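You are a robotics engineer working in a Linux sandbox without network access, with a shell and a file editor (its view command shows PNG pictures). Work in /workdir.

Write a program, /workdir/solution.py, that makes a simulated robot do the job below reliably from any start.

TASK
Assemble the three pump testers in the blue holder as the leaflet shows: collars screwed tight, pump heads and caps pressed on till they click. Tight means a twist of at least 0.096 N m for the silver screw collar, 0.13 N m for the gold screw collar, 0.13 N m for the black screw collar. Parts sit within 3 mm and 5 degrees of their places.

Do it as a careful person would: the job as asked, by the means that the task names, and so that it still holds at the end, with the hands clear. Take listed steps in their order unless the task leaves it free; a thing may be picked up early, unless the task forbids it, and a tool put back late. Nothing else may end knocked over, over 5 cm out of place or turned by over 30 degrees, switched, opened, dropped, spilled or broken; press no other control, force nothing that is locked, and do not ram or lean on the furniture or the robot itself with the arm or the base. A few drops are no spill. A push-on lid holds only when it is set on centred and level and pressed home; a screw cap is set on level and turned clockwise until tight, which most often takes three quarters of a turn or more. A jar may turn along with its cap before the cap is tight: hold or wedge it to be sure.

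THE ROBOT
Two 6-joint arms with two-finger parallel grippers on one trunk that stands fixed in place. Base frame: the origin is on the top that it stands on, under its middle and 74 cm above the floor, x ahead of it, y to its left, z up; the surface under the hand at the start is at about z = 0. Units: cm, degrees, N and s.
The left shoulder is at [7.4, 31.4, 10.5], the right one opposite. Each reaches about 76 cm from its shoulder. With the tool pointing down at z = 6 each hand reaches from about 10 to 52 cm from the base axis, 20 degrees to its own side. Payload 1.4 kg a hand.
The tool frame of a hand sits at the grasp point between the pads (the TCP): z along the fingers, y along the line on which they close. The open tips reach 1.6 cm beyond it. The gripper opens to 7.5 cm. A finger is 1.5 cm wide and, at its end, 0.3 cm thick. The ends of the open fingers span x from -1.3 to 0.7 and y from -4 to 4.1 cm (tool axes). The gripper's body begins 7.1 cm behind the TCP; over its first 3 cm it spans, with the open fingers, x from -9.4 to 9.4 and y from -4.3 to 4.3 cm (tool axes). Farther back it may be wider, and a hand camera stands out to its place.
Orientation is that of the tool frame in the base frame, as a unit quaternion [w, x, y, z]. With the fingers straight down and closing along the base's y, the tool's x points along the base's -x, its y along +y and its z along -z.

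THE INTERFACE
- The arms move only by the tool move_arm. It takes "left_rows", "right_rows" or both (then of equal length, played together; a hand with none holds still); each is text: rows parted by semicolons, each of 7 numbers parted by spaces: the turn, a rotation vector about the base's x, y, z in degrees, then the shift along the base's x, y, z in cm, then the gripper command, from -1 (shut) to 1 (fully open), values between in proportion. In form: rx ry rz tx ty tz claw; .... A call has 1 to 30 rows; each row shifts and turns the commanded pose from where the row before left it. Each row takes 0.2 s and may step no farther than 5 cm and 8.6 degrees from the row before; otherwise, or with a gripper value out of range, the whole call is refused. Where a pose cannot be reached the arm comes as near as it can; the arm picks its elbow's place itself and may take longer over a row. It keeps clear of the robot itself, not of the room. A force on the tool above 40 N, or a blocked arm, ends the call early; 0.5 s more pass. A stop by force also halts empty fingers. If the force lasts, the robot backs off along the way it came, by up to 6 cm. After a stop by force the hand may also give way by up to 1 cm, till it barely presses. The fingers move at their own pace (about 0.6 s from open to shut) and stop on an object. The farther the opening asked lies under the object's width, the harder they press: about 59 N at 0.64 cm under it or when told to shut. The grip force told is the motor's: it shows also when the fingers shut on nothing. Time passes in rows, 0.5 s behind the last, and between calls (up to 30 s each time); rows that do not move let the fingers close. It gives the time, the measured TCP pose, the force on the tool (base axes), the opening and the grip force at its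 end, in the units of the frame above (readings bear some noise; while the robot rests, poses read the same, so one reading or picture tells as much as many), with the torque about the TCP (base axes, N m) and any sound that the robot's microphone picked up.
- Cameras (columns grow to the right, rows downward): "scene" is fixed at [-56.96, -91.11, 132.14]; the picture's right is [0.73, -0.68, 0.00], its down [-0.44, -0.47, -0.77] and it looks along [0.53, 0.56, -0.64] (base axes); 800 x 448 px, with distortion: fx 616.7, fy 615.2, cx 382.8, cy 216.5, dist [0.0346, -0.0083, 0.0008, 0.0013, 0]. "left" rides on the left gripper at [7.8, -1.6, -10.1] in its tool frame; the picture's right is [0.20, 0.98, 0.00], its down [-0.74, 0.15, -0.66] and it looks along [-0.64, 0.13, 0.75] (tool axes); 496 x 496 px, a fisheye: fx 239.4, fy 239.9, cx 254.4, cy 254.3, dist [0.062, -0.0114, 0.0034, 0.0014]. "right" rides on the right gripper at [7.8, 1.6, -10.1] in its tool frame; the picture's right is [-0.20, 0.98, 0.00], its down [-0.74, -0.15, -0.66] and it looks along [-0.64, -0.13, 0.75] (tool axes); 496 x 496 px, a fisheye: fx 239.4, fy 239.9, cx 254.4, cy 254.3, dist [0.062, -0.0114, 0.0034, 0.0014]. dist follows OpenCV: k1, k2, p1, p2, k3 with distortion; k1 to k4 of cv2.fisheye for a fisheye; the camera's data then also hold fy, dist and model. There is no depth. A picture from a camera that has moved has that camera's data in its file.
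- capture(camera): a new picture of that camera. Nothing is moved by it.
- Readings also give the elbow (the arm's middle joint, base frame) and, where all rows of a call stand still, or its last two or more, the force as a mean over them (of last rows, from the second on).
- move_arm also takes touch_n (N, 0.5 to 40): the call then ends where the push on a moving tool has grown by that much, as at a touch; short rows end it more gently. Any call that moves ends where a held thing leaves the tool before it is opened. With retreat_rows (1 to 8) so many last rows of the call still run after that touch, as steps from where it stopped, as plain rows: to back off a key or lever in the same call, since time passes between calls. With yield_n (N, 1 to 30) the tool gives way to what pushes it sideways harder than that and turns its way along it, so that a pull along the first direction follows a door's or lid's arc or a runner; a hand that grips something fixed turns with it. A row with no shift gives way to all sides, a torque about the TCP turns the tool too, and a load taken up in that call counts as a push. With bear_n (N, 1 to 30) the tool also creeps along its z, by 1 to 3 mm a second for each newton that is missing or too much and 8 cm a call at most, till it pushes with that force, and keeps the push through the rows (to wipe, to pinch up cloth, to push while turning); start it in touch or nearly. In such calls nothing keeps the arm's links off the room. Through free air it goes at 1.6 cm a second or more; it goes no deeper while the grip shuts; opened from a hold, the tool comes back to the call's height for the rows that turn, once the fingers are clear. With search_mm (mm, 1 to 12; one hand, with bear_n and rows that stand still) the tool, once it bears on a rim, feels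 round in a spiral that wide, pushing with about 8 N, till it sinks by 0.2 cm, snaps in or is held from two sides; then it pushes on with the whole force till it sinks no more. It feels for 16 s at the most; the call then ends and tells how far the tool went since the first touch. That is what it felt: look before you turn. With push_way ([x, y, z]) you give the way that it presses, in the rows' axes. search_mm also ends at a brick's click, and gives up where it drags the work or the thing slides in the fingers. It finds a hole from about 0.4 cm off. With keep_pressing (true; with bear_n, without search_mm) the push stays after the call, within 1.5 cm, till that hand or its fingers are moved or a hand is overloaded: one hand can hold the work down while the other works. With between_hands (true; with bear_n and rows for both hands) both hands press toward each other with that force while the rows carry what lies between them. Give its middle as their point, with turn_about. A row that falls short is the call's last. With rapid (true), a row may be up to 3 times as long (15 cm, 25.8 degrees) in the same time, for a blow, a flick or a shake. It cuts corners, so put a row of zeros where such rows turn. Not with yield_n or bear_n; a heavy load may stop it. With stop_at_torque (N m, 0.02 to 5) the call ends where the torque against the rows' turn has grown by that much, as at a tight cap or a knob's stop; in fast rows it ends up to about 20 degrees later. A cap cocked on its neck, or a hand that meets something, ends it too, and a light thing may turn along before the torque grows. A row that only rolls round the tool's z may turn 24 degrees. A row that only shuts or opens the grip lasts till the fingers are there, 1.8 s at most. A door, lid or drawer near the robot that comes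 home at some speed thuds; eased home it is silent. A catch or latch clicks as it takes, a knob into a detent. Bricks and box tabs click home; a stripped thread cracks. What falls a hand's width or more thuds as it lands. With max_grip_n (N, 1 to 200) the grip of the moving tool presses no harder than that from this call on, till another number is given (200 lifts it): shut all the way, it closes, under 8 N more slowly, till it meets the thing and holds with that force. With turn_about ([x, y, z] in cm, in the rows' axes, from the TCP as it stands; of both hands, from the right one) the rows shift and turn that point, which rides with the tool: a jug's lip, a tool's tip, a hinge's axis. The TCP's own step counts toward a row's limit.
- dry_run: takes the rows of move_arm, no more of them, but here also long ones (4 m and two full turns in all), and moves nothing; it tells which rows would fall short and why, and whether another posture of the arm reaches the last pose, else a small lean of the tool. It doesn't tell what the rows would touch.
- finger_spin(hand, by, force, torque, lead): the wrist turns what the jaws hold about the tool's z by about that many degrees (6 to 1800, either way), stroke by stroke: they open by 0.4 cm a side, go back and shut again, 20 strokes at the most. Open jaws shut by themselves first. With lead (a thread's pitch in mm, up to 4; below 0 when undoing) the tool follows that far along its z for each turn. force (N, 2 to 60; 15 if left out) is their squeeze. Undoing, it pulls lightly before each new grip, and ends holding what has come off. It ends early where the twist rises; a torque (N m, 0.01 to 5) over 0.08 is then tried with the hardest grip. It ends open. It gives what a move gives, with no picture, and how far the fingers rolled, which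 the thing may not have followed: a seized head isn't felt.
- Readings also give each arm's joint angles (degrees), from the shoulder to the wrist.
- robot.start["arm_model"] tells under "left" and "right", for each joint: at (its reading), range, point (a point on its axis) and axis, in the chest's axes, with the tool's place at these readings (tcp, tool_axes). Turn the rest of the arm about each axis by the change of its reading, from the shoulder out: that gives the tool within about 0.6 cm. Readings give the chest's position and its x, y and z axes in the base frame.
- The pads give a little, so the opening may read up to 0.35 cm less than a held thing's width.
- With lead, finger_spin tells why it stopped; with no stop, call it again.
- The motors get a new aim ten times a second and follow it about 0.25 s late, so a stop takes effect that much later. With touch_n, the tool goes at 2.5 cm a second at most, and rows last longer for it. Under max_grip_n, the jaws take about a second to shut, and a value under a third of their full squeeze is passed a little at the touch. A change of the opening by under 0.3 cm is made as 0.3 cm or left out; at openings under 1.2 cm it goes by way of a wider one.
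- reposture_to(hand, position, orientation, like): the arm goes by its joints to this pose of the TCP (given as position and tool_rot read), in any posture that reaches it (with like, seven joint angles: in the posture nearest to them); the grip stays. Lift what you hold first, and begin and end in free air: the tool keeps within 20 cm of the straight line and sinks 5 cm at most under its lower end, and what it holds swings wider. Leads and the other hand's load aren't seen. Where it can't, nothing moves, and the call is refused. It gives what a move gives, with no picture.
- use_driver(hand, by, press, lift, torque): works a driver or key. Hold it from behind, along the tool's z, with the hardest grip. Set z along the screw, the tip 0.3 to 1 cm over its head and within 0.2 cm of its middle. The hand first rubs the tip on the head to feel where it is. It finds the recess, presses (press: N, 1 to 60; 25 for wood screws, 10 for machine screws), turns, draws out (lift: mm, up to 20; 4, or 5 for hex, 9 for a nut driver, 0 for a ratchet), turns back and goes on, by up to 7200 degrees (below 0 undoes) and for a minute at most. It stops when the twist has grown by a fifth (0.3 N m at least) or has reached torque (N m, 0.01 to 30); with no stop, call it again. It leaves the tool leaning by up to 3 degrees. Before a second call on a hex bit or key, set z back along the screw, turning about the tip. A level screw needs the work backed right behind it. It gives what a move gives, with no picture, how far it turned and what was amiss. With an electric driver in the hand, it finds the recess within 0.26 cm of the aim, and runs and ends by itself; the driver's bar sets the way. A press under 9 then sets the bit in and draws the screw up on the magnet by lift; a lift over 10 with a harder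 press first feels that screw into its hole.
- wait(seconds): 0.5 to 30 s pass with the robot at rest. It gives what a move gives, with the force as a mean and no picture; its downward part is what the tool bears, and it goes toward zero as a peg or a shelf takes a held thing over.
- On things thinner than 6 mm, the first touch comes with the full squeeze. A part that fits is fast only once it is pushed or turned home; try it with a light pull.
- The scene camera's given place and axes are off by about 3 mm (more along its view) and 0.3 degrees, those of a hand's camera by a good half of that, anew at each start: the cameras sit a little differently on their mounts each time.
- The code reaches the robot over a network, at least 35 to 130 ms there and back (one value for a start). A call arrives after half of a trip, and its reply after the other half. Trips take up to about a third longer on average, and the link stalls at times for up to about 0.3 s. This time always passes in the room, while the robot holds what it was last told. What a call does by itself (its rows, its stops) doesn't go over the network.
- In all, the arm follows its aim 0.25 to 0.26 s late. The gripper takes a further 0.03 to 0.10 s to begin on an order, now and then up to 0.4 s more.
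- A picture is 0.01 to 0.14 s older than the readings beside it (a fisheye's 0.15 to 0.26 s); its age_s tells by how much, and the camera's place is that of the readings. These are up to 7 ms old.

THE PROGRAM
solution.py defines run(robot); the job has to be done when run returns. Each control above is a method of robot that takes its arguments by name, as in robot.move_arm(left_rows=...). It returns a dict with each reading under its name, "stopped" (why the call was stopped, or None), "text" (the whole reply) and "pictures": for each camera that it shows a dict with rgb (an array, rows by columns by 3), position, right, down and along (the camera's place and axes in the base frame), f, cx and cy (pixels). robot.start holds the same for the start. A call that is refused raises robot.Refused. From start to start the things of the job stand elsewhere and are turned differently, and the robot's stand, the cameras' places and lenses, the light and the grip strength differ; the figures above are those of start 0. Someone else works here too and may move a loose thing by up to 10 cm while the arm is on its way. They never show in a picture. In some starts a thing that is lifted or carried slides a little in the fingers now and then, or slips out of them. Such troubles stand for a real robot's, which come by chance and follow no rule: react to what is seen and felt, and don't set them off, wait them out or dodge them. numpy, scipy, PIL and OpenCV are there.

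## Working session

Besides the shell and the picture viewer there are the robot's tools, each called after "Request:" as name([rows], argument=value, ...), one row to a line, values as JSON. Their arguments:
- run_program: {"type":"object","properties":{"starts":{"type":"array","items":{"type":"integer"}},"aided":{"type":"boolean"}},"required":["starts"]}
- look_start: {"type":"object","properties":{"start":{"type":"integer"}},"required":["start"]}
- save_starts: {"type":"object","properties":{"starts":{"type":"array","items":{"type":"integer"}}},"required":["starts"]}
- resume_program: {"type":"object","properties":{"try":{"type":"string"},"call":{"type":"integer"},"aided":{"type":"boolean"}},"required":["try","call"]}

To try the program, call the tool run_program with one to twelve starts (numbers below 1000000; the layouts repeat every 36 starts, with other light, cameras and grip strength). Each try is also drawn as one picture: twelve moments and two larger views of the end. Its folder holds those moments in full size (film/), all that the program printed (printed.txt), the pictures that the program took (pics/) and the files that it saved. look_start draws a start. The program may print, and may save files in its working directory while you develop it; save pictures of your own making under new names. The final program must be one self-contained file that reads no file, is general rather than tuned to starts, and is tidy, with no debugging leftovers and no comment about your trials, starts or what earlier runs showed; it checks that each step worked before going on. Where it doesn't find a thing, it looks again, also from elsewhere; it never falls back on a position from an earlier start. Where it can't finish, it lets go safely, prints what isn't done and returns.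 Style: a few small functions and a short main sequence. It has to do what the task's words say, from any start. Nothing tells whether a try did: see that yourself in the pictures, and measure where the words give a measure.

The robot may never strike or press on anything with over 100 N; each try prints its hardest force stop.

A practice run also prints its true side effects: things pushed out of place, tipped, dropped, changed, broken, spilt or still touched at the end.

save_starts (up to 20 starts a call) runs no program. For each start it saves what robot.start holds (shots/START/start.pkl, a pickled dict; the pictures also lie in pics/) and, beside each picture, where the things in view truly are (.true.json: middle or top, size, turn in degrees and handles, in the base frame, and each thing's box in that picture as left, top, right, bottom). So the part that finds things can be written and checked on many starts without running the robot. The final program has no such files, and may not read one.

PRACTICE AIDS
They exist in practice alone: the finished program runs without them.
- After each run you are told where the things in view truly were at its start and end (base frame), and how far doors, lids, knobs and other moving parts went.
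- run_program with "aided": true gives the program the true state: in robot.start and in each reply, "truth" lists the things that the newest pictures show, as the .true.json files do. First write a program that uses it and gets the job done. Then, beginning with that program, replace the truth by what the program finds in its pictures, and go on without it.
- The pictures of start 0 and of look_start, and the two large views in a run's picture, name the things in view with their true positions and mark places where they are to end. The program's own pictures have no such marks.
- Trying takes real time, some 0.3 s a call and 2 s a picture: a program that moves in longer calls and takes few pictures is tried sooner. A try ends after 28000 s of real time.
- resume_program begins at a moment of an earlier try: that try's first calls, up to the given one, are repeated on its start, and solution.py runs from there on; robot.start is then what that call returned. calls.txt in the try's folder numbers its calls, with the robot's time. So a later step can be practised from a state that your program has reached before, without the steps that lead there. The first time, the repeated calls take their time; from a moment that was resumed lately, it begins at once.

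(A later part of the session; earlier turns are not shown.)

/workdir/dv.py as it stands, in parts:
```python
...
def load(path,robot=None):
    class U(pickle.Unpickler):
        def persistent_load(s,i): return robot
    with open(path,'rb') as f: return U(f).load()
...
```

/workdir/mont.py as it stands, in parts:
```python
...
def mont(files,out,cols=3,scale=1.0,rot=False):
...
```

```bash
cd /workdir; cat src/c_cell.py src/d_parts.py src/f_plan.py
```

```text
# ---------------------------------------------------------------- the work station

@dataclass(frozen=True)
class Tester:
    """Sizes of the parts of one tester, and where its pocket and its pump are."""
    bottle: str
    colour: str
    pump: str
    pocket_y: float
    rack_y: float
    width: float
    height: float
    pump_length: float
    neck: float
    collar: float
    head: float
    twist: float


TESTERS = (Tester("serum", "silver", "short", 8.5, 25, 3.0, 8.2, 9.9, 1.8, 2.45, 1.5, 0.096),
           Tester("foundation", "gold", "medium", 0.0, 37, 3.5, 9.2, 10.9, 2.1, 2.75, 1.65, 0.13),
           Tester("cleanser", "black", "long", -8.5, 31, 4.2, 10.6, 12.3, 2.4, 3.05, 1.8, 0.13))

# The holder's frame lies on the table under its middle pocket; the pump rack is bolted beside it.
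HOLDER_TOP, POCKET_FLOOR, RACK_X, RACK_TOP = 3.3, 0.6, 6.4, 10.7
HOLDER_FACE = (-4.83, 3.61, -13.02, 13.02)
HOLDER_MARKS = np.vstack([outline(rectangle(*HOLDER_FACE, HOLDER_TOP), (14, 40, 14, 40))] + [
    outline(rectangle(-s, s, t.pocket_y - s, t.pocket_y + s, HOLDER_TOP), [7] * 4, -1)
    for t in TESTERS for s in [t.width / 2 + 0.04]])
HOLDER_CORNERS = grid(HOLDER_FACE[:2], HOLDER_FACE[2:], (POCKET_FLOOR, HOLDER_TOP))
LEAN = turn(1, 30 * DEG)
LEAFLET = [Solid(vec(7.6, 0, 13.2), vec(0.3, 21, 15.3), 0, LEAN), box((0, -21, 0), (19.3, 21, 0.4)),
           box((9, -13, 0), (17, 13, 14))]
STATION = [box((-4.87, -13, 0), (3.66, 13, HOLDER_TOP)), box((-4.87, -15.3, 0), (3.66, 15.3, 0.8)),
           box((4.2, 22, 0), (8.6, 40, RACK_TOP)), box((3.4, 19.5, 0), (9.4, 42.5, 0.8)),
           Solid(vec(21.1, 23, 13.2), vec(0.3, 21, 15.3), 0, LEAN.T), box((9.3, 2, 0), (28.6, 44, 0.4))]
STATION += [Solid(vec(16.2, y, 10), vec(1.8, 0.3, 10.6), 0, turn(1, 0.26)) for y in (10.4, 35.6)]
IRONING_BOARD = [box((-10, 60.5, 0), (28, 120, 14.5)), box((-4, 76, 0), (30, 88, 29))]
PARKED = vec(55, -42, 120, 55, 90, 0) * DEG


class Cell:
    """What the robot knows: its arms, the holder's pose, the leaflet and the parts."""

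    def __init__(self, robot):
        self.robot = robot
        self.arms = [Arm(robot, name) for name in SIDE]
        self.holder, self.leaflet, self.parts, self.views = None, None, [], []
        self.unexplored = [box((x, y - w, 0), (70, y + w, 11)) for x, y, w in ((21, 0, 99), (2, 0, 15), (2, 70, 25), (2, -70, 25))]

    def frame(self, holder=None):
        x, y, yaw = self.holder if holder is None else holder
        return vec(x, y, 0), turn(2, yaw)

    def solids(self, arm=None, without=()):
        """All that an arm has to keep clear of; the other arm counts as parked."""
        solids = ROBOT_SOLIDS + self.unexplored + [solid.moved(*self.frame()) for solid in STATION + IRONING_BOARD]
        leaflets = [self.leaflet] if self.leaflet is not None else [vec(34.5, self.holder[1] - y, 0) for y in (20, 29)]
        solids += [solid.moved(*self.frame(leaflet)) for leaflet in leaflets for solid in LEAFLET]
        solids += self.part_solids(without)
        for other in self.arms:
            solids.append(post(*other.shoulder[:2], 5, 14 if other is not arm else 0.5))
            if other is not arm and arm is not None:
                centres, radii = arm_balls(other.shoulder, parked(other)[None], vec(-1, 0, -6, 11)[None])
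                solids += [post(*c[:2], r, c[2] + r, c[2] - r) for c, r in zip(centres[0, ::2], radii[::2])]
        return solids

    def part_solids(self, without=()):
        return [solid for part in self.parts if part.p is not None and part not in without for solid in part.solids()]

    def take_turn(self, arm):
        """Parks the other arm."""
        for other in self.arms:
            if other is not arm:
                self.park(other)

    def park(self, arm):
        if np.abs(arm.joints() - parked(arm)).max() > 8 * DEG:
            arm.travel(*forward(arm.shoulder, parked(arm)), self.solids(arm))


def parked(arm):
    return PARKED * vec(arm.side, 1, 1, 1, 1, 1)


def top_view(view, image, xs, ys, z):
    """An image as seen from above on the level plane z; rows go with x and columns with y."""
    return sample(image, view.project(np.stack(np.broadcast_arrays(xs[:, None], ys, z), -1)))


def find_holder(cell):
    """Leans the arms back, which lifts them off the table, and looks round for the holder's blue top."""
    xs, ys = np.arange(10, 50, 0.25), np.arange(-55, 55, 0.25)
    blue = np.zeros((len(xs), len(ys)), np.float32)
    for arm in cell.arms:
        arm.swing(arm.aim - vec(0, 28, 0, 0, 0, 0) * DEG)
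    for bearing in (-40, -10, 20):
        for arm in cell.arms:
            arm.swing(vec(bearing * arm.side, -42, 120, 55, 90, 0) * DEG)
            view = arm.look()
            blue = np.maximum(blue, top_view(view, np.float32(blueness(view.rgb) > 0.08), xs, ys, 2.6))
        cover = cv2.blur(blue, (104, 36))
        i, j = np.unravel_index(cv2.GaussianBlur(cover, (0, 0), 3).argmax(), cover.shape)
        if cover[i, j] > 0.6:
            cell.holder = vec(xs[i] + 0.6, ys[j], 0)
            for arm in cell.arms:
                arm.swing(parked(arm))
            return
    raise Trouble("the blue holder is not to be seen")


def in_camera(marks, R, t):
    return (marks - np.array([t, np.zeros(3), np.zeros(3)])) @ R


def nudged(view, x):
    return view.R @ exp(x[:3]), view.t + x[3:]


def fit_blue_patch(cell, view, sigma):
    """Nudges a view's pose till the holder's outline covers the blue patch in the picture."""
    p, R = cell.frame()
    _, labels, stats, middles = cv2.connectedComponentsWithStats(np.uint8(cv2.blur(blueness(view.rgb), (3, 3)) > 0.1))
    if len(stats) < 2:
        return np.zeros(6)
    best = 1 + np.argmax(stats[1:, 4] / (1 + (norm(middles[1:] - view.project(p + 3 * UP)) / 50) ** 2))
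    border = max(cv2.findContours(np.uint8(labels == best), cv2.RETR_EXTERNAL, cv2.CHAIN_APPROX_NONE)[0], key=len)
    rays = view.rays(border[::4, 0])

    def outside(x):
        Rc, t = nudged(view, x)
        corners = unit((HOLDER_CORNERS @ R.T + p - t) @ Rc)
        hull = corners[cv2.convexHull(np.float32(corners[:, :2] / corners[:, 2:]), returnPoints=False)[:, 0]]
        sides = unit(np.cross(hull, np.roll(hull, 1, 0)))
        return 120 * (rays @ (sides.T * np.sign(sides @ corners.mean(0)))).min(1)

    x = np.zeros(6)
    for robust in (20, 5, 1):
        x = solve(outside, x, sigma, np.zeros(6), robust, 5)[0]
    return x


def fit_holder(cell, view, sigma, x=np.zeros(6), reaches=(4, 2.5, 2.5)):
    """Nudges a view's pose onto the edges of the holder's top; gives the nudge and the edge points that fit."""
    p, R = cell.frame()
    marks = HOLDER_MARKS @ R.T + np.array([p, np.zeros(3), np.zeros(3)])
    marks = marks[unhidden(cell, view, marks[:, 0])]
    if len(marks) < 30:
        return x, []
    for reach in reaches:
        at, normal = edge_normals(view, in_camera(marks, *nudged(view, x)))
        colours = profiles(view.rgb, at, normal, reach)
        top = np.median(colours[:, -8:], 1)
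        change = norm(colours - top[:, None])
        offset, strength = steepest((change[:, :-6] - change[:, 6:])[:, 5:-5], reach)
        good = (strength > 4) & (blueness(top) > 0.08)
        edges = np.c_[(marks[:, 0] - p) @ R, at + offset[:, None] * normal, normal][good]
        x = solve(lambda x: edge_misses(view, *nudged(view, x), edges, (p, R)) / 0.4,
                  x, sigma, np.zeros(6), reach / 2.5, 3)[0]
    return x, edges[np.abs(edge_misses(view, *nudged(view, x), edges, (p, R))) < 0.6]


def edge_misses(view, Rc, t, edges, frame):
    """Pixels by which points of a thing miss their edges; rows of `edges` are (point, pixel, normal)."""
    seen = view.lens((edges[:, :3] @ frame[1].T + frame[0] - t) @ Rc)
    return ((seen - edges[:, 3:5]) * edges[:, 5:]).sum(1)


def behind(solids, eye, points):
    """Which points are hidden from an eye by solids."""
    line = points[None] if eye is None else eye + np.linspace(0.1, 0.97, 40)[:, None, None] * (points - eye)
    hidden = np.zeros(len(points), bool)
    for solid in solids:
        hidden |= (solid.distance(line) < 0.15).any(0)
    return hidden


def past_hand(arm, width, X):
    """Which points (in the frame of the arm's camera) are in the picture and not behind the hand."""
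    t, M = arm.camera_mount()
    balls = np.vstack([hand_balls(arm.side, width)[len(BOOM):], arm.load])
    centres = (balls[:, :3] - t) @ M
    apart = np.arccos(np.clip(unit(X) @ unit(centres).T, -1, 1)) - np.arcsin(balls[:, 3] / norm(centres))
    framed = (unit(X)[..., 2] > 0.45) & (np.abs(unit(X)[..., :2]).max(-1) < 0.815)
    return framed & ((apart > 0.015) | (norm(X)[..., None] < norm(centres) - balls[:, 3])).all(-1)


def unhidden(cell, view, points, without=()):
    clear = past_hand(view.arm, view.width, (points - view.t) @ view.R)
    return clear & ~behind(cell.part_solids(without), view.t, points)


def matching_rays(views):
    """Rows (i, j, ray in view i, ray in view j) for the features that pairs of views share."""
    features, rows = [], [np.zeros((0, 8))]
    for view in views:
        grey = cv2.cvtColor(np.uint8(view.rgb), cv2.COLOR_RGB2GRAY)
        points, looks = cv2.SIFT_create(600, contrastThreshold=0.02).detectAndCompute(grey, None)
        rays = view.rays(np.array([point.pt for point in points]) - 0.25)
        clear = past_hand(view.arm, view.width, 60 * rays)
        features.append((rays[clear], unit(looks[clear])))
    for i, j in combinations(range(len(views)), 2):
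        unlike = 1 - features[i][1] @ features[j][1].T
        best, second = np.partition(unlike, 1, 1)[:, :2].T
        a, b = features[i][0], features[j][0][unlike.argmin(1)]
        u, v = a @ views[i].R.T, b @ views[j].R.T
        good = (best < 0.56 * second) & (np.abs(skew(u, v, views[i].t - views[j].t)) < 1.5 * DEG) & ((u * v).sum(1) > 0.7)
        if good.sum() >= 4:
            rows.append(np.c_[np.tile([i, j], (len(a), 1)), a, b][good][:40])
    return np.vstack(rows)


def skew(u, v, baseline):
    """The angle by which rays from two eyes miss each other."""
    a, b = np.cross(unit(baseline), u), np.cross(unit(baseline), v)
    return (a * v).sum(1) / np.sqrt((a * a + b * b).sum(1) + 1e-9)


def calibrate(cell, matches=np.zeros((0, 8))):
    """Fits both arms' calibrations and the holder's pose to its edges and to matching features."""
    motors = np.array([view.motors for view in cell.views])
    i, j = matches[:, :2].T.astype(int)

    def cameras(x):
        Rc, t = np.zeros((len(motors), 3, 3)), np.zeros((len(motors), 3))
        for arm, calibration in zip(cell.arms, x[3:].reshape(2, -1)):
            own = np.array([view.arm is arm for view in cell.views])
            Rc[own], t[own] = arm.camera(motors[own], calibration)
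        return Rc, t

    def misses(x):
        Rc, t = cameras(x)
        u, v = (np.einsum("nij,nj->ni", Rc[k], ray) for k, ray in ((i, matches[:, 2:5]), (j, matches[:, 5:])))
        return np.concatenate([skew(u, v, t[i] - t[j]) / (0.3 * DEG)] + [
            edge_misses(view, Rc[k], t[k], view.edges[::3], cell.frame(x[:3])) / 1.2
            for k, view in enumerate(cell.views) if len(view.edges)])

    x = np.r_[cell.holder, cell.arms[0].calibration, cell.arms[1].calibration]
    sigma = np.r_[2, 2, 0.3 * DEG, CALIBRATION_SIGMA, CALIBRATION_SIGMA]
    for robust in (30, 4, 1):
        x = solve(misses, x, sigma, np.r_[x[:2], 0, CALIBRATION_MEAN, CALIBRATION_MEAN], robust, 2)[0]
    cell.holder = x[:3]
    for arm, calibration in zip(cell.arms, x[3:].reshape(2, -1)):
        arm.calibration = calibration
    for view, Rc, t in zip(cell.views, *cameras(x)):
        view.R, view.t = Rc, t


def sight_holder(cell, view):
    """Finds the holder's edges in a picture taken from a pose that may be well off."""
    sigma = np.repeat([3 * DEG, 1.2], 3)
    fits = [fit_holder(cell, view, sigma, x, (8, 5, 3, 2.5, 2.5))[1] for x in (np.zeros(6), fit_blue_patch(cell, view, sigma))]
    edges = max(fits, key=len)
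    view.edges = edges if len(edges) >= 120 else []
    return len(view.edges) > 0


def viewpoints(cell, arm, margin, useful):
    """Free tool poses at random for which `useful` holds, with the poses of the camera there."""
    r, bearing, z, yaw, tilt = RANDOM.uniform((14, -1.75, 13, -1.7, -0.1), (60, 1.75, 36, 1.7, 1.2), (40000, 5)).T
    p = np.c_[r * np.cos(bearing), r * np.sin(bearing), z] + arm.shoulder * vec(1, 1, 0)
    R = attitude(bearing + yaw, tilt)
    t, M = arm.camera_mount()
    poses = p, R, R @ M, p + R @ t
    kept = np.flatnonzero(arm.slack(inverse(arm.shoulder, p, R)) > 3 * DEG)
    kept = kept[useful(poses[2][kept], poses[3][kept])][:1200]
    kept = kept[arm.room(p[kept], R[kept], arm.hand(), cell.solids(arm)) > margin]
    return [values[kept] for values in poses]


def calibrate_arm(cell, arm, wanted=6):
    """Looks at the holder from postures as unlike each other as can be."""
    cell.take_turn(arm)
    centre, axes = cell.frame()
    corners = HOLDER_CORNERS[1::2] @ axes.T + centre

    def shows_holder(Rc, t):
        rays = unit((corners - t[:, None]) @ Rc)
        return ((rays[..., 2] > 0.58) & (rays[..., 1] < -0.13)).all(1) & (t[:, 2] > 0.5 * norm(t - centre))

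    p, R, _, t = viewpoints(cell, arm, 3.4, shows_holder)
    distance = norm(t - centre)
    q = inverse(arm.shoulder, p, R) * vec(1, 1, 1, 1, 1, 0.6)
    novelty, seen = np.full(len(q), 1.5), 0
    for _ in range(2 * wanted if len(q) else 0):
        i = np.argmax(novelty - 0.03 * distance)
        novelty = np.minimum(novelty, norm(q - q[i]))
        arm.travel(p[i], R[i], cell.solids(arm))
        cell.views.append(arm.look())
        if sight_holder(cell, cell.views[-1]):
            seen += 1
            calibrate(cell)
        if seen == wanted:
            break
    if seen < 3:
        raise Trouble(f"the {arm.name} camera cannot make out the holder")


TABLE = grid(np.arange(2, 52, 3.0), np.arange(-75, 73, 3.0), [1.0])


def sight(arm, Rc, t, points):
    """How well points show (0 to 1) from poses of an arm's camera, if only its hand is in the way."""
    X = (points - t[:, None]) @ Rc
    rays = unit(X)
    clear = (rays[..., 1] < -0.12) & (rays[..., 2] > 0.52) & (np.abs(rays[..., :2]).max(-1) < 0.8)
    return clear * np.clip((t[:, None, 2] / norm(X) - 0.35) * 3, 0, 1) * np.clip((62 - norm(X)) / 25, 0, 1)


def survey(cell, arm, points, most=8):
    """Takes pictures till the points have been seen well from two sides, as far as the arm can."""
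    cell.take_turn(arm)
    fixed = cell.solids(arm)[len(ROBOT_SOLIDS) + len(cell.unexplored):]
    points = points[~behind(fixed, None, points)]
    p, R, Rc, t = viewpoints(cell, arm, 2.6, lambda Rc, t: sight(arm, Rc, t, points[::9]).sum(1) > 0.5)
    quality = sight(arm, Rc, t, points)
    views = []
    while len(views) < most:
        need = np.full(len(points), 2.2)
        for view in cell.views + views:
            need -= sight(view.arm, view.R[None], view.t[None], points)[0] * ~behind(fixed, view.t, points)
        near = np.min([norm(t - view.t) for view in cell.views + views], 0)
        gain = np.minimum(quality, np.maximum(need, 0)) @ np.maximum(need, 0) * np.clip(near / 10, 0, 1)
        i = np.argmax(gain)
        if gain[i] < 0.015 * len(points):
            break
        quality[i] = 0
        arm.travel(p[i], R[i], cell.solids(arm))
        views.append(arm.look())
    cell.views += views


# ---------------------------------------------------------------- the parts

KINDS = ("bottle", "pump", "collar", "head", "cap")
NECK_HEIGHT, FLANGE = 1.7, 0.15


@dataclass(eq=False)
class Part:
    """A part with its pose: z runs up its axis from its seat, x points to its label or nozzle."""
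    kind: str
    tester: Tester
    p: np.ndarray = None
    R: np.ndarray = None

    def __str__(self):
        return f"{self.tester.bottle} {self.kind}"

    def sections(self):
        """Rows (radius, bottom, top) up the axis; a bottle's first is square."""
        t = self.tester
        return {"bottle": [(t.width / 2, 0, t.height - NECK_HEIGHT), (t.neck / 2, t.height - NECK_HEIGHT, t.height)],
                "pump": [(0.15, 2.7 - t.pump_length, -2), (0.5, -2, 0), (t.neck / 2 - 0.05, 0, FLANGE),
                         (0.57, FLANGE, 1.5), (0.25, 1.5, 2.7)],
                "collar": [(t.collar / 2 + 0.15, 0, 0.5), (t.collar / 2, 0.5, 1.8)],
                "head": [(t.head / 2, 0, 1.6)],
                "cap": [(t.collar / 2 + 0.22, 0, 5)]}[self.kind]

    def solids(self):
        solids = [post(0, 0, r, top, foot) for r, foot, top in self.sections()]
        if self.kind == "bottle":
            solids[0] = Solid(solids[0].centre, solids[0].half + solids[0].radius * vec(1, 1, 0))
        return [solid.moved(self.p, self.R) for solid in solids]

    def balls(self):
        """Balls (x, y, z, radius) in the part's own frame that cover it."""
        wide = 1.3 if self.kind == "bottle" else 1
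        return np.array([(0, 0, z, r * wide) for r, foot, top in self.sections()
                         for z in np.linspace(foot + 0.6 * r, top - 0.3 * r, int((top - foot) / 1.2) + 1)])

    @property
    def hold_height(self):
        return {"bottle": self.tester.height - NECK_HEIGHT - 1.8, "pump": 1.1, "collar": 1.3, "head": 1.1, "cap": 3.6}[self.kind]

    @property
    def hold_width(self):
        return 2 * max(r for r, foot, top in self.sections() if foot <= self.hold_height <= top)

    def seat(self, cell):
        """Its pose in the finished tester."""
        t = self.tester
        mouth = POCKET_FLOOR + t.height
        z = {"bottle": POCKET_FLOOR, "pump": mouth, "collar": mouth - 1.3, "head": mouth + 1.8, "cap": mouth - 0.9}[self.kind]
        p, R = cell.frame()
        return p + R @ vec(0, t.pocket_y, z), R @ turn(2, np.pi)

    @property
    def depth(self):
        """How far it has to be lifted off its seat to come free."""
        return {"bottle": 2.7, "pump": self.tester.pump_length - 2.7, "collar": 4.1, "head": 0.6, "cap": 4.6}[self.kind]

    def in_rack(self, cell):
        p, R = cell.frame()
        return p + R @ vec(RACK_X, self.tester.rack_y, RACK_TOP), R


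# ---------------------------------------------------------------- planning grasps

GRIP = vec(0, 0, 0.9)
SPINS = np.arange(0, 360, 15) * DEG
PITCHES = np.arange(-90, 91, 5) * DEG
BEST_PITCH = {"bottle": 15, "pump": 30, "collar": 10, "head": 12, "cap": 60}


@dataclass
class Move:
    """One carry: the arm, its hold on the part where it lies and where it goes, and that place."""
    arm: Arm
    pitch: float
    spin: float
    goal_spin: float
    goal: tuple


def tool_pose(part, pose, spin, pitch):
    """The tool's pose when it holds a part."""
    p, R = pose
    tool = R @ attitude(spin, pitch)
    return p + R[:, 2] * part.hold_height - tool @ GRIP, tool


def hold_scores(cell, part, pose, rise):
    """How good each hold (arm, spin, pitch) is at a pose and up to `rise` above it; below 0: no good."""
    spin, pitch = grid(SPINS, PITCHES).T
    p, R = tool_pose(part, pose, spin, pitch)
    possible = (np.abs(R[:, 2, 1]) < 0.05) & ((part.kind != "bottle") | (np.cos(4 * spin) > 0.99))
    liking = np.maximum(1 - 0.012 * np.abs(np.abs(pitch) / DEG - BEST_PITCH[part.kind]), 0)
    stack = [other for other in cell.parts if other is part or (
        other.tester is part.tester and other.p is not None and norm((other.p - pose[0])[:2]) < 1)]
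    scores = []
    for arm in cell.arms:
        hand, solids = arm.hand(part.hold_width + 1.6, np.zeros((0, 4))), cell.solids(arm, stack)
        if part.kind == "pump":
            hand = hand[hand[:, 3] > 0.46]
        slack = np.min([arm.slack(inverse(arm.shoulder, p + UP * z, R)) for z in (-0.5, rise / 2, rise)], 0)
        score = np.where(possible, np.minimum(0.3 + slack / (9 * DEG), 1) * (slack > 0), 0)
        for z in (0, rise / 2, rise):
            left = score > 0
            score[left] = np.minimum(score[left], (arm.room(p[left] + UP * z, R[left], hand, solids) - 0.3) / 1.5)
        scores.append(score * liking)
    return np.reshape(scores, (2, len(SPINS), len(PITCHES)))


def best_move(cell, here, there, goal, keyed):
    """The score and the move for the best hold that suits two places."""
    both = np.minimum(here, there) if keyed else np.minimum(here.max(1), there.max(1))[:, None]
    arm, spin, pitch = np.unravel_index(both.argmax(), both.shape)
    spins = (spin, spin) if keyed else (here[arm, :, pitch].argmax(), there[arm, :, pitch].argmax())
    return both.max(), Move(cell.arms[arm], PITCHES[pitch], SPINS[spins[0]], SPINS[spins[1]], goal)


def free_spots(cell, part, count):
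    """Poses on the bare table, well away from all else, in which a part can be set down."""
    spots = RANDOM.uniform((14, -55, 1), (42, 55, 1), (40 * count, 3))
    room = np.min([solid.distance(spots) for solid in cell.solids(None, [part])], 0)
    turns = turn(2, RANDOM.uniform(0, 2 * np.pi, count))
    return [(vec(*spot[:2], part.p[2]), R @ part.R) for spot, R in zip(spots[room > 6.5], turns)]


def plan(cell, part, keyed):
    """The next move that takes a part to its seat, or to a spot on the table on the way there."""
    seat = part.seat(cell)
    here = hold_scores(cell, part, (part.p, part.R), part.depth + 1.2 if part.kind == "pump" else 4)
    there = hold_scores(cell, part, seat, part.depth + 1.2)
    score, move = best_move(cell, here, there, seat, keyed)
    if score < 0.4 and part.kind != "pump":
        spots = free_spots(cell, part, 50)
        scores = [hold_scores(cell, part, spot, 4) for spot in spots]
        last = [best_move(cell, at, there, seat, keyed)[0] for at in scores]
        for at, spot, direct in zip(scores, spots, last):
            onward = max(min(best_move(cell, at, after, seat, keyed)[0], end) for after, end in zip(scores, last))
            first, option = best_move(cell, here, at, spot, keyed)
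            value = max(0.5 * min(first, direct), 0.25 * min(first, onward))
            if value > score:
                score, move = value, option
    if score <= 0:
        raise Trouble(f"no way to take hold of the {part}")
    move.score = score
    return move
```

```bash
cd /workdir; cat dv.py aid.py xp.py w6.py u11.py; cat solution.py
```

```text
"""dev helpers: spy on the robot, checkpoints"""
import pickle, io, time, os, numpy as np
class Spy:
    def __init__(s, robot):
        s.robot=robot; s.start=robot.start; s.Refused=robot.Refused; s.n=0; s.log=[]; s.truth={}; s.clock=0; s.verbose=False
        s.note(robot.start)
    def note(s,r):
        t=r.get('truth')
        if t:
            for x in (t['things'] if isinstance(t,dict) else t): s.truth[x['name']]=dict(x,n=s.n)
        if 'clock' in r: s.clock=r['clock']
    def __getattr__(s,name):
        if name.startswith('__'): raise AttributeError(name)
        f=getattr(s.robot,name)
        def call(**k):
            r=f(**k); s.n+=1; s.note(r)
            s.log.append(dict(n=s.n,name=name,args=k,r={a:b for a,b in r.items() if a!='pictures'}))
            if name!='capture':
                odd=[l for l in r['text'].split('\n') if l.strip() and not l.startswith(('left_','right_','chest','clock')) and 'joints allow' not in l]
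                if odd or r['stopped']: print(f'  [{s.n} {s.clock}s]',{a:b for a,b in k.items() if 'rows' not in a},'|'.join(odd),'| stopped:',r['stopped'],flush=True)
            return r
        return call
class P(pickle.Pickler):
    def persistent_id(s,o): return 'robot' if isinstance(o,Spy) else None
    def reducer_override(s,o):
        if isinstance(o,np.ndarray) and o.dtype==np.float32 and o.ndim==3 and o.shape[2]==3 and o.shape[0]>400:
            import cv2
            return unpng,(cv2.imencode('.png',o.astype(np.uint8))[1].tobytes(),)
        return NotImplemented
def unpng(b):
    import cv2
    return cv2.imdecode(np.frombuffer(b,np.uint8),1).astype(np.float32)
def save(obj,path):
    with open(path,'wb') as f: P(f).dump(obj)
def load(path,robot=None):
    class U(pickle.Unpickler):
        def persistent_load(s,i): return robot
    with open(path,'rb') as f: return U(f).load()
def checkpoint(cell,name,**extra):
    r=cell.robot
    save(dict(cell=cell,n=r.n,truth=r.truth,**extra),f'ck_{name}.pkl')
    print(f'CHECKPOINT {name} call {r.n} clock {r.clock}',flush=True)
def restore(path,robot):
    d=load(path,robot); robot.n=d['n']; robot.truth=d['truth']; return d
def dump(robot): pickle.dump(robot.log,open('log.pkl','wb'))
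from core import *
NAMES={}
for t in TESTERS:
    NAMES.update({('bottle',t):f'{t.bottle} tester bottle',('pump',t):f'{t.pump} dip tube pump',('collar',t):f'{t.colour} screw collar',('head',t):f'{t.colour} pump head',('cap',t):f'{t.colour} rimmed cap'})
def name(part): return NAMES[part.kind,part.tester]
def true_holder(T): return vec(*T['short dip tube pump']['centre'][:2],0)-vec(6.4,25,0)
def regauge(cell,T):
    h=true_holder(T); d=h[:2]-cell.holder[:2]
    cell.holder[:2]+=d
    for a in cell.arms: a.calibration[22:24]+=d
    for v in cell.views: v.R,v.t=v.arm.camera(v.motors,v.arm.calibration)
def set_part(part,x,capyaw=None):
    c=np.array(x['centre'],float); part.R=turn(2,x['yaw']*DEG); part.p=vec(c[0],c[1],0)
    if part.kind=='pump': part.p[2]=RACK_TOP
    if part.kind=='cap':
        part.R=turn(2,x['yaw']*DEG if capyaw is None else capyaw)@turn(1,np.pi/2); part.p=vec(c[0],c[1],part.sections()[0][0])-2.5*part.R[:,2]
def fill(cell,T):
    cell.parts=[Part(k,t) for k in KINDS for t in TESTERS]
    for p in cell.parts:
        if name(p) in T: set_part(p,T[name(p)])
    if 'tester leaflet' in T:
        x=T['tester leaflet']; yaw=(x['yaw']+90)*DEG
        cell.leaflet=vec(x['centre'][0]-9.6*np.cos(yaw),x['centre'][1]-9.6*np.sin(yaw),yaw)
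    cell.unexplored=[]
from core import *
import dv,aid,traceback,sys
from truth import truth
np.set_printoptions(linewidth=200,suppress=True,precision=2)
def show(arm,tag,p=None,R=None):
    P,Q=arm.pose(); r=arm.reply
    print(f'{tag} [{arm.robot.n}] p',P,*(('err',P-p,'rot',log(Q@R.T)/DEG) if p is not None else ()),'aim-m',forward(arm.nominal,arm.aim)[0]-forward(arm.nominal,arm.motors)[0],'F',arm.force,'M',arm.moment,'w',arm.width,r[arm.name+'_finger_force'],flush=True)
def snap(cell,arm,tag,part=None):
    v=arm.look(); cell.shots.append((tag,cell.robot.n,v))
    x=cell.robot.truth.get(aid.name(part)) if part else None
    print('   snap',tag,cell.robot.n,*((x['centre'],x['yaw'],x['tilt'],x['foot_top_z'],'old' if x['n']!=cell.robot.n else '') if x else ()),flush=True)
    return v
def carried(arm,part,hold):
    p,R=arm.pose(); return p+R@hold[0],R@hold[1]
def xpick(cell,part,move,force,rise):
    arm=move.arm; cell.take_turn(arm)
    p,R=tool_pose(part,(part.p,part.R),move.spin,move.pitch)
    arm.opening=part.hold_width+1.6
    top=max(s[2] for s in part.sections())-part.hold_height+0.7+1 if part.kind!='cap' else 4
    arm.travel(p+UP*top,R,cell.solids(arm)); show(arm,'hover',p+UP*top,R)
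    arm.settle(p+UP*top,R); show(arm,'settled',p+UP*top,R); snap(cell,arm,f'{part} over',part)
    arm.line(p+UP*0.3,R); show(arm,'down',p+UP*.3,R)
    arm.settle(p,R); show(arm,'settled',p,R); snap(cell,arm,f'{part} at',part)
    arm.grip(0,force); show(arm,'gripped',p,R); snap(cell,arm,f'{part} gripped',part)
    P,Q=arm.pose(); t=(part.p-P)@Q; t[1]=0; hold=(t,Q.T@part.R)
    b=part.balls(); arm.load=np.c_[b[:,:3]@hold[1].T+hold[0],b[:,3]]; arm.tip=hold[0]
    arm.line(P+UP*rise,Q); show(arm,'lifted',P+UP*rise,Q); snap(cell,arm,f'{part} lifted',part)
    slipped(cell,arm,part,hold)
    part.p=None
    return hold
def slipped(cell,arm,part,hold):
    x=cell.robot.truth[aid.name(part)]; p,R=carried(arm,part,hold); S=np.array(part.sections()); mid=p+R[:,2]*(S[:,1].min()+S[:,2].max())/2
    d=x['centre']-mid; print('   believed',mid,'truth-believed',d)
    if x['n']==cell.robot.n and abs(d[2])>0.35:
        hold[0][:]+=d@arm.pose()[1]; arm.load[:,:3]+=d@arm.pose()[1]; print('   SLIP'); return True
def goal_pose(part,move,hold):
    R=move.goal[1]@attitude(move.goal_spin,move.pitch)
    return move.goal[0]-R@hold[0],R
def xhover(cell,part,move,hold,up):
    arm=move.arm; p,R=goal_pose(part,move,hold)
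    arm.travel(p+UP*(up+0.6),R,cell.solids(arm)); show(arm,'hover',p+UP*(up+.6),R)
    for _ in range(2):
        arm.settle(p+UP*up,R); show(arm,'settled',p+UP*up,R); snap(cell,arm,f'{part} hover',part)
        if not slipped(cell,arm,part,hold): break
        p,R=goal_pose(part,move,hold)
    return p,R
def steps(arm,p,R,zs,free):
    for z in zs:
        m=arm.step(p+UP*z,R,z>free); show(arm,f'z{z:.2f} tipmiss {m}',p+UP*z,R)
def upgrade(cell,robot):
    cell.robot=robot
    for a in cell.arms:
        a.robot=robot; a.upright=getattr(a,'upright',None)
        if not hasattr(a,'bias'): a.bias,a.friction,a.doubt,a.tip=np.zeros(6),FRICTION.copy(),np.ones(6),np.zeros(3)
def xrelease(cell,part,move,up=4):
    arm=move.arm; arm.grip(part.hold_width+1.6); arm.load=np.zeros((0,4)); arm.tip=np.zeros(3); show(arm,'released'); part.p,part.R=move.goal
    arm.shift(UP*up); show(arm,'up'); snap(cell,arm,f'{part} done',part)
def guard(f):
    def run(robot):
        robot=dv.Spy(robot)
        try: f(robot)
        except Exception: traceback.print_exc(file=sys.stdout)
        finally: dv.dump(robot)
    return run
def follow(arm,ps,Rs,force=0,pace=1.5,rest=0,**o):
    q=arm.to_motors(inverse(arm.shoulder,np.array(ps),np.array(Rs)))
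    dq=np.diff(np.vstack([arm.motors,q]),axis=0) if len(q)<2 else np.gradient(q,axis=0)
    aims=q+arm.bias+np.tanh(dq/(0.05*DEG))*arm.friction+[arm.bearing(a,force) for a in q]
    return arm.play(np.clip(aims,LOWEST,HIGHEST),pace,rest,**o)
def arc(arm,axis,p,R,a0,a1,force=0,**o):
    a=np.linspace(a0,a1,max(3,int(abs(a1-a0)/(3*DEG))+1))
    T=turn(2,a); return follow(arm,axis+T@(p-axis),T@R,force,**o)
from xp import *
from mont import mont
import time
def oddness(cell,view,xs,ys):
    P=np.stack(np.broadcast_arrays(xs[:,None],ys,0.9),-1)
    X=(P-view.t)@view.R
    shade=np.log(sample(cv2.GaussianBlur(view.rgb,(0,0),0.8),view.lens(X))+6)@np.array([[1,1,1],[9,0,-9],[-7,14,-7]],np.float32).T/3
    q=sight(view.arm,view.R[None],view.t[None],P.reshape(-1,3))[0].reshape(P.shape[:2])
    cand=(q>0)&(shade[...,1]>0.9)
    if cand.sum()<100: return q*0,q*0
    wood=np.median(shade[cand],0)
    like=np.float32(norm((shade-wood)/vec(0.55,0.6,0.3))<1)
    local=cv2.blur(shade*like[...,None],(31,31))/(cv2.blur(like,(31,31))[...,None]+1e-6)
    return np.minimum(norm(shade-local),0.6),q
ims=[]
for n in map(int,sys.argv[1:]):
    cell,T=dv.load(f'cells/{n}.pkl'); t0=time.time()
    xs,ys=np.arange(0,54,0.25),cell.holder[1]+np.arange(-59,59,0.25)
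    A,Q=zip(*[oddness(cell,v,xs,ys) for v in cell.views]); A=np.array([cv2.blur(np.float32(a),(3,3)) for a in A]); Q=np.array(Q)
    m=np.exp((Q*np.log(A+0.02)).sum(0)/(Q.sum(0)+1e-9))*(Q.sum(0)>0); print(time.time()-t0)
    im=cv2.applyColorMap(np.uint8(np.clip(m*420,0,255))[::-1,::-1],cv2.COLORMAP_INFERNO); im=cv2.resize(im,None,fx=1.6,fy=1.6)
    for k,nm in aid.NAMES.items():
        if nm in T and k[0]!='pump':
            c=T[nm]['centre']; cv2.circle(im,(int((ys[-1]-c[1])*6.4),int((xs[-1]-c[0])*6.4)),16,(0,255,0) if k[0]=='head' else (255,255,0),1)
    ims.append(im)
mont(ims,'v/m.png',2)
import time,core,sys,aid
from fake import *
from truth import truth
for i in map(int,sys.argv[1:]):
    r=Fake(i); cell=Cell(r); T=truth(i)
    if 'short dip tube pump' not in T: print(i,'no truth'); continue
    cell.holder=aid.true_holder(T); aid.fill(cell,T); t0=time.time(); line=[]
    for part in cell.parts:
        if part.p is None: line.append('?'); continue
        s=''
        try:
            for k in range(4):
                m=plan(cell,part,part.kind in('bottle','head')); part.p,part.R=m.goal
                s+=f'{m.arm.name[0]}{m.pitch/DEG:.0f}:{m.score:.2f}'
                if norm(part.p-part.seat(cell)[0])<.1: break
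                s+='>'
        except Trouble: s+='FAIL'; part.p,part.R=part.seat(cell)
        line.append(s)
    print(i,cell.holder[:2],' | '.join(' '.join(line[k:k+3]) for k in range(0,15,3)),round(time.time()-t0),flush=True)
import sys;sys.path.insert(0,'/workdir')
from xp import *
import time
@guard
def run(robot):
    t0=time.process_time()
    cell=Cell(robot); find_holder(cell); print('rough',cell.holder,robot.clock)
    for arm in cell.arms:
        calibrate_arm(cell,arm); print(arm.name,cell.holder,[len(v.edges) for v in cell.views],robot.clock)
        survey(cell,arm,TABLE[TABLE[:,1]*arm.side>-4])
    for v in cell.views:
        e=fit_holder(cell,v,np.repeat([0.5*DEG,0.3],3))[1]; v.edges=e if len(e)>100 else []
    calibrate(cell,matching_rays(cell.views))
    print('done',cell.holder,len(cell.views),robot.clock,'cpu',time.process_time()-t0)
    dv.checkpoint(cell,'survey')
```

```bash
cd /workdir; cat mont.py crop.py truth.py fake.py; mkdir -p v; cat > w7.py <<'E'
from xp import *
from mont import mont
cell,T=dv.load(f'cells/{sys.argv[1]}.pkl')
print(len(cell.views)); 
for k,x in T.items(): print(k,{a:b for a,b in x.items() if a in('centre','yaw','tilt','size','foot_top_z')})
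ims=[np.uint8(v.rgb[...,::-1]) for v in cell.views]
mont(ims[6:10]+ims[-4:],'v/m.png',4)
E
python w7.py 8
```

```text
import cv2,sys,numpy as np
def mont(files,out,cols=3,scale=1.0,rot=False):
    ims=[]
    for f in files:
        im=cv2.imread(f) if isinstance(f,str) else f
        if rot: im=im[::-1,::-1].copy()
        im=cv2.resize(im,None,fx=scale,fy=scale,interpolation=cv2.INTER_CUBIC if scale>1 else cv2.INTER_AREA)
        if isinstance(f,str): cv2.putText(im,f.split('/')[-1][:-4],(3,14),0,0.5,(0,255,255),1)
        ims.append(im)
    h=max(i.shape[0] for i in ims);w=max(i.shape[1] for i in ims)
    ims=[cv2.copyMakeBorder(i,0,h-i.shape[0],0,w-i.shape[1],0) for i in ims]
    while len(ims)%cols: ims.append(np.zeros_like(ims[0]))
    cv2.imwrite(out,np.vstack([np.hstack(ims[r:r+cols]) for r in range(0,len(ims),cols)]))
if __name__=='__main__':
    mont(sys.argv[5:],sys.argv[1],int(sys.argv[2]),float(sys.argv[3]),sys.argv[4]=='r')
import cv2,sys,numpy as np
from mont import mont
# crop.py out cols scale x0 y0 x1 y1 files (coords in the upright picture)
out,cols,sc=sys.argv[1],int(sys.argv[2]),float(sys.argv[3]); x0,y0,x1,y1=map(int,sys.argv[4:8])
ims=[]
for f in sys.argv[8:]:
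    im=cv2.imread(f)[::-1,::-1][y0:y1,x0:x1]; im=cv2.resize(im,None,fx=sc,fy=sc,interpolation=cv2.INTER_CUBIC)
    im=(255*(im/255.)**0.75).astype(np.uint8)
    cv2.putText(im,f.split('/')[-1][:-4],(3,14),0,0.5,(0,255,255),1); ims.append(im)
mont(ims,out,cols)
import json,pickle
def truth(i):
    d={}
    for c in ('scene','left','right'):
        for x in json.load(open(f'/workdir/shots/{i}/pics/000_{c}.true.json'))['things']:
            d[x['name']]=x
    return d
def start(i): return pickle.load(open(f'/workdir/shots/{i}/start.pkl','rb'))
"""kinematic stand-in robot for offline checks of the planning code"""
import numpy as np, copy
from core import *
from truth import start
class Fake:
    class Refused(Exception): pass
    def __init__(s,i):
        s.start=start(i); s.q={}; s.clock=0; s.w={'left':7.5,'right':7.5}; s.rows=0
        for n in SIDE: s.q[n]=Arm(s,n).motors
        s.path={n:[] for n in SIDE}
    def reply(s):
        r=dict(stopped=None,text='',clock=round(s.clock,1))
        for n,side in SIDE.items():
            q=s.q[n].copy(); p,R=forward(vec(6,30*side,10.5),q)
            if side>0: q=(q-vec(0,0,0,0,np.pi,0))*vec(-1,1,1,1,-1,-1)
            r.update({n+'_position':p,n+'_width':s.w[n],n+'_contact_force':[0,0,0],n+'_moment':[0,0,0],n+'_joint angles':np.insert(q/DEG,2,0)})
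        return r
    def move_arm(s,**k):
        for n,side in SIDE.items():
            if n+'_rows' in k:
                p,R=forward(vec(6,30*side,10.5),s.q[n])
                for row in k[n+'_rows'].split(';'):
                    v=np.array(row.split(),float); assert norm(v[:3])<=8.6 and norm(v[3:6])<=5,v
                    p=p+v[3:6]; R=exp(v[:3]*DEG)@R; s.clock+=0.2; s.w[n]=(v[6]+1)*3.75
                    s.q[n]=inverse(vec(6,30*side,10.5),p,R); s.path[n].append(s.q[n])
        s.clock+=0.6
        return s.reply()
    def wait(s,seconds): s.clock+=seconds; return s.reply()
    def capture(s,camera): return dict(pictures=s.start['pictures'])
33
serum tester bottle {'centre': [23.7, -30.2, 4.1], 'size': [3.0, 3.0, 8.2], 'yaw': 106.0, 'tilt': 0, 'foot_top_z': [0.0, 8.2]}
short dip tube pump {'centre': [38.0, 23.0, 8.5], 'size': [1.7, 1.7, 9.9], 'yaw': -90.0, 'tilt': 0, 'foot_top_z': [3.5, 13.4]}
foundation tester bottle {'centre': [24.4, -15.4, 4.6], 'size': [3.5, 3.5, 9.2], 'yaw': 154.0, 'tilt': 0, 'foot_top_z': [0.0, 9.2]}
medium dip tube pump {'centre': [38.0, 35.0, 8.0], 'size': [2.0, 2.0, 10.9], 'yaw': -90.0, 'tilt': 0, 'foot_top_z': [2.5, 13.4]}
cleanser tester bottle {'centre': [16.4, -46.8, 5.3], 'size': [4.2, 4.2, 10.6], 'yaw': 94.0, 'tilt': 0, 'foot_top_z': [0.0, 10.6]}
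long dip tube pump {'centre': [38.0, 29.0, 7.3], 'size': [2.3, 2.3, 12.3], 'yaw': -90.0, 'tilt': 0, 'foot_top_z': [1.1, 13.4]}
silver screw collar {'centre': [19.0, -36.6, 0.9], 'size': [2.8, 2.7, 1.8], 'yaw': 144.0, 'tilt': 0, 'foot_top_z': [0.0, 1.8]}
silver pump head {'centre': [13.8, 33.4, 0.8], 'size': [1.5, 1.5, 1.6], 'yaw': 65.0, 'tilt': 0, 'foot_top_z': [0.0, 1.6]}
silver rimmed cap {'centre': [21.6, 14.8, 1.4], 'size': [2.9, 2.9, 5.0], 'yaw': -132.0, 'tilt': 90, 'foot_top_z': [0.0, 2.9]}
gold screw collar {'centre': [40.0, -10.9, 0.9], 'size': [3.1, 3.0, 1.8], 'yaw': 102.0, 'tilt': 0, 'foot_top_z': [0.0, 1.8]}
gold pump head {'centre': [13.1, 21.5, 0.8], 'size': [1.6, 1.6, 1.6], 'yaw': 108.0, 'tilt': 0, 'foot_top_z': [0.0, 1.6]}
gold rimmed cap {'centre': [14.9, 0.9, 1.6], 'size': [3.2, 3.2, 5.0], 'yaw': -13.0, 'tilt': 90, 'foot_top_z': [0.0, 3.2]}
black screw collar {'centre': [15.9, -11.7, 0.9], 'size': [3.4, 3.3, 1.8], 'yaw': -18.0, 'tilt': 0, 'foot_top_z': [0.0, 1.8]}
black pump head {'centre': [23.4, 32.3, 0.8], 'size': [1.8, 1.8, 1.6], 'yaw': -111.0, 'tilt': 0, 'foot_top_z': [0.0, 1.6]}
black rimmed cap {'centre': [31.9, -39.1, 1.8], 'size': [3.5, 3.5, 5.0], 'yaw': 144.0, 'tilt': 90, 'foot_top_z': [0.0, 3.5]}
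tester leaflet {'centre': [54.1, -23.4, 13.3], 'size': [42.0, 19.3, 26.5], 'yaw': -90.0, 'tilt': 0, 'foot_top_z': [0.0, 26.5]}
```

View /workdir/v/m.png

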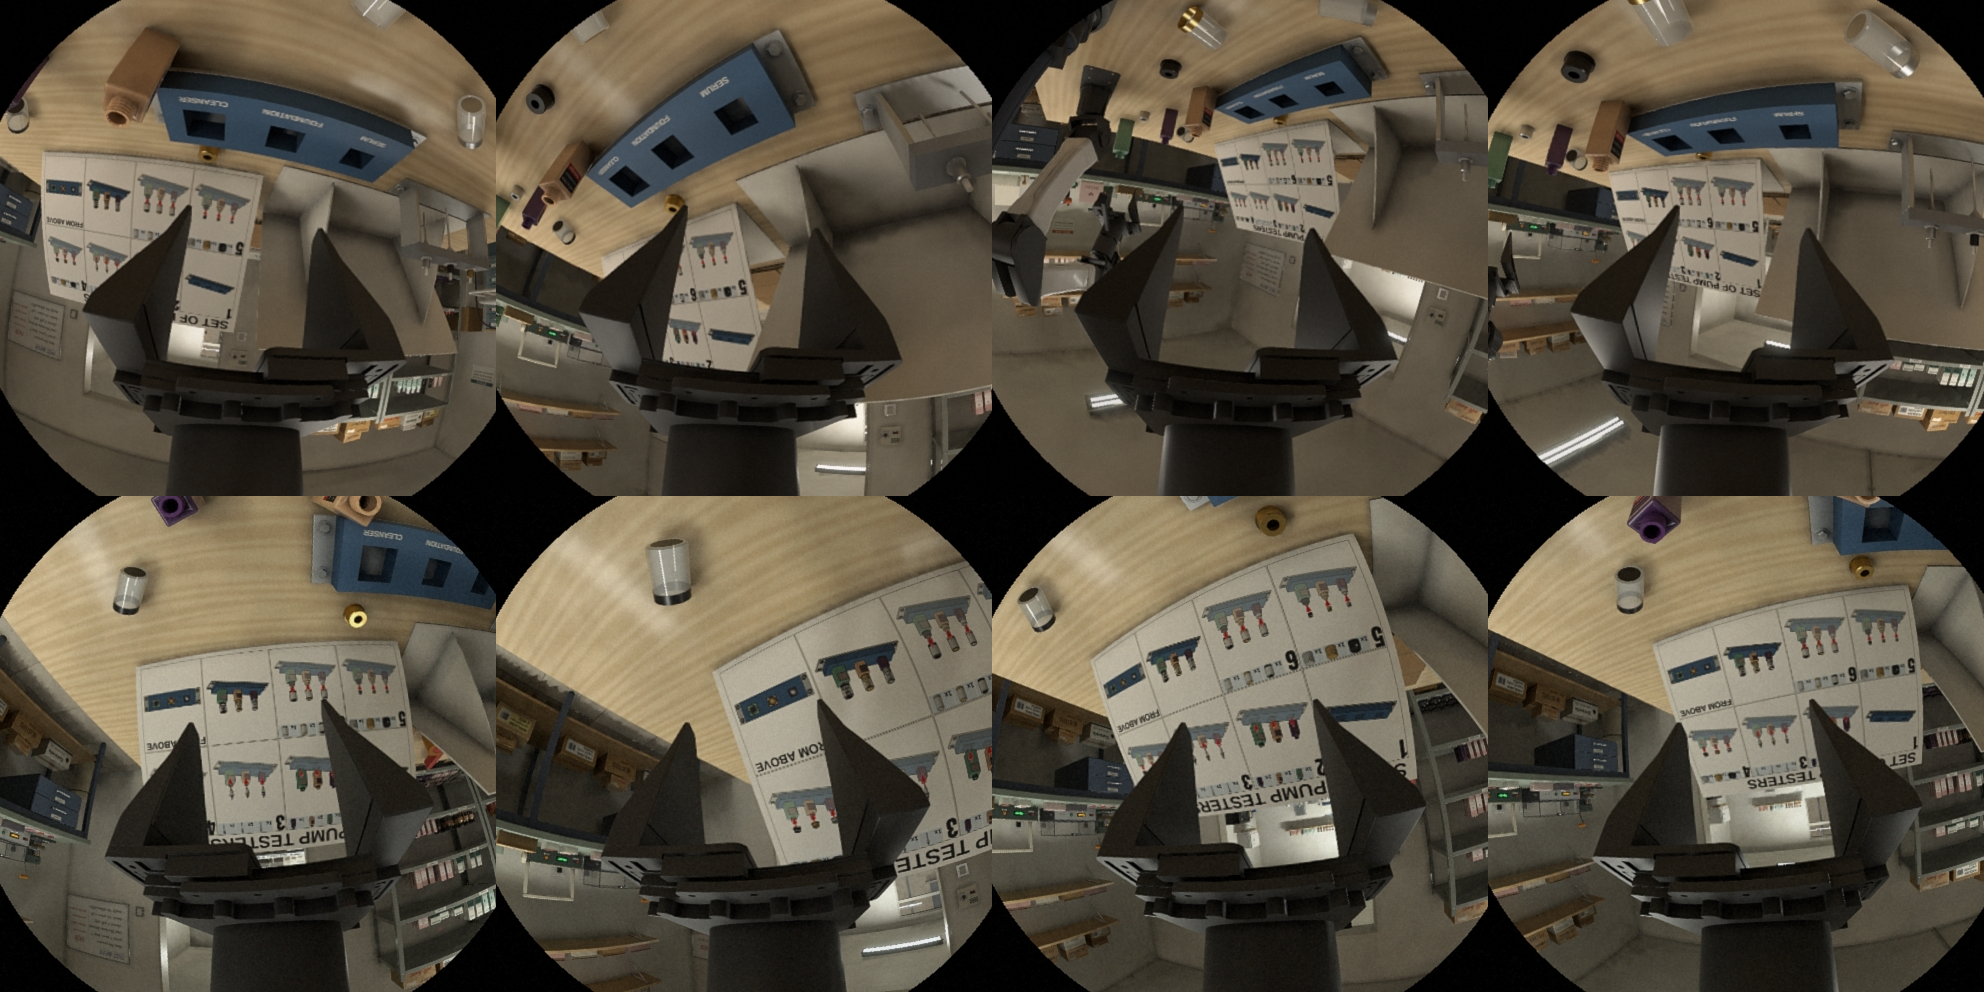

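```bash
cd /workdir; cat > w8.py <<'E'
from xp import *
from mont import mont
for f in ('009_start8/ck_pump1','010_start8/ck_collars_on','013_start8/ck_head','014_start8/ck_capfree'):
    d=dv.load(f'runs/{f}.pkl'); print(f,[(i,t) for i,(t,n,v) in enumerate(d['cell'].shots)])
E
python w8.py; ls runs runs/013_start8 runs/014_start8
```

```text
009_start8/ck_pump1 [(0, 'serum bottle over'), (1, 'serum bottle at'), (2, 'serum bottle gripped'), (3, 'serum bottle lifted'), (4, 'serum bottle hover'), (5, 'serum bottle in'), (6, 'serum bottle done'), (7, 'foundation bottle over'), (8, 'foundation bottle at'), (9, 'foundation bottle gripped'), (10, 'foundation bottle lifted'), (11, 'foundation bottle hover'), (12, 'foundation bottle in'), (13, 'foundation bottle done'), (14, 'cleanser bottle over'), (15, 'cleanser bottle at'), (16, 'cleanser bottle gripped'), (17, 'cleanser bottle lifted'), (18, 'cleanser bottle hover'), (19, 'cleanser bottle in'), (20, 'cleanser bottle done'), (21, 'serum pump over'), (22, 'serum pump at'), (23, 'serum pump gripped'), (24, 'serum pump lifted'), (25, 'serum pump hover'), (26, 'serum pump half'), (27, 'serum pump in'), (28, 'serum pump done')]
010_start8/ck_collars_on [(0, 'foundation pump over'), (1, 'foundation pump at'), (2, 'foundation pump gripped'), (3, 'foundation pump lifted'), (4, 'foundation pump hover'), (5, 'foundation pump half'), (6, 'foundation pump in'), (7, 'foundation pump done'), (8, 'cleanser pump over'), (9, 'cleanser pump at'), (10, 'cleanser pump gripped'), (11, 'cleanser pump lifted'), (12, 'cleanser pump hover'), (13, 'cleanser pump half'), (14, 'cleanser pump in'), (15, 'cleanser pump done'), (16, 'serum collar over'), (17, 'serum collar at'), (18, 'serum collar gripped'), (19, 'serum collar lifted'), (20, 'serum collar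 hover'), (21, 'serum collar in'), (22, 'serum collar done'), (23, 'foundation collar over'), (24, 'foundation collar at'), (25, 'foundation collar gripped'), (26, 'foundation collar lifted'), (27, 'foundation collar hover'), (28, 'foundation collar in'), (29, 'foundation collar done'), (30, 'cleanser collar over'), (31, 'cleanser collar at'), (32, 'cleanser collar gripped'), (33, 'cleanser collar lifted'), (34, 'cleanser collar hover'), (35, 'cleanser collar in'), (36, 'cleanser collar done')]
013_start8/ck_head [(0, 'cleanser head over'), (1, 'cleanser head at'), (2, 'cleanser head gripped'), (3, 'cleanser head lifted'), (4, 'cleanser head hover'), (5, 'aligned'), (6, 'cleanser head on'), (7, 'f3'), (8, 'f6'), (9, 'f9'), (10, 'f12'), (11, 'f15'), (12, 'f18'), (13, 'f22'), (14, 'f26'), (15, 'f30'), (16, 'cleanser head done')]
014_start8/ck_capfree [(0, 'cleanser cap over'), (1, 'cleanser cap at'), (2, 'cleanser cap gripped'), (3, 'cleanser cap lifted'), (4, 'cleanser cap hover'), (5, 'aligned'), (6, 'cleanser cap on'), (7, 'cleanser cap done')]
runs:
003_start0
004_start17
004_start8
005_start0
005_start19
005_start27
005_start33
005_start6
005_start8
006_start19
006_start33
006_start8
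007_start8
008_start8
009_start8
010_start8
011_start8
012_start8
013_start8
014_start8
015_start8
016_start1
016_start13
016_start15
016_start2
016_start20
016_start25
016_start3
016_start31
016_start32
016_start4
016_start5
016_start7

runs/013_start8:
calls.txt
ck_head.pkl
ck_headon.pkl
film
film.png
log.pkl
pics
printed.txt
solution.py

runs/014_start8:
calls.txt
ck_capfree.pkl
ck_capon.pkl
film
film.png
log.pkl
pics
printed.txt
solution.py
```

```bash
cd /workdir; cat > shotsdb.py <<'E'
import dv
def shots():
    S={}
    for f in ('009_start8/ck_pump1','010_start8/ck_collars_on','013_start8/ck_head','014_start8/ck_capfree'):
        c=dv.load(f'runs/{f}.pkl')['cell']
        for t,n,v in c.shots: S[t]=(c,v)
    return S
E
cat > w8.py <<'E'
from xp import *
from mont import mont
from shotsdb import shots
S=shots(); ims=[]
for t in ('serum bottle over','cleanser bottle hover','foundation pump over','foundation pump hover','serum collar over','serum collar hover','foundation collar hover','cleanser head over','cleanser head hover','cleanser cap over','cleanser cap hover','cleanser cap done'):
    v=S[t][1]; im=v.rgb[::-1,::-1,::-1][230:490,110:370]; im=cv2.resize(np.uint8(255*(im/255)**0.75),None,fx=1.9,fy=1.9,interpolation=cv2.INTER_CUBIC); cv2.putText(im,t,(3,14),0,0.5,(0,255,255),1); ims.append(im)
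mont(ims,'v/m.png',4)
E
python w8.py
```

```text
(no output)
```

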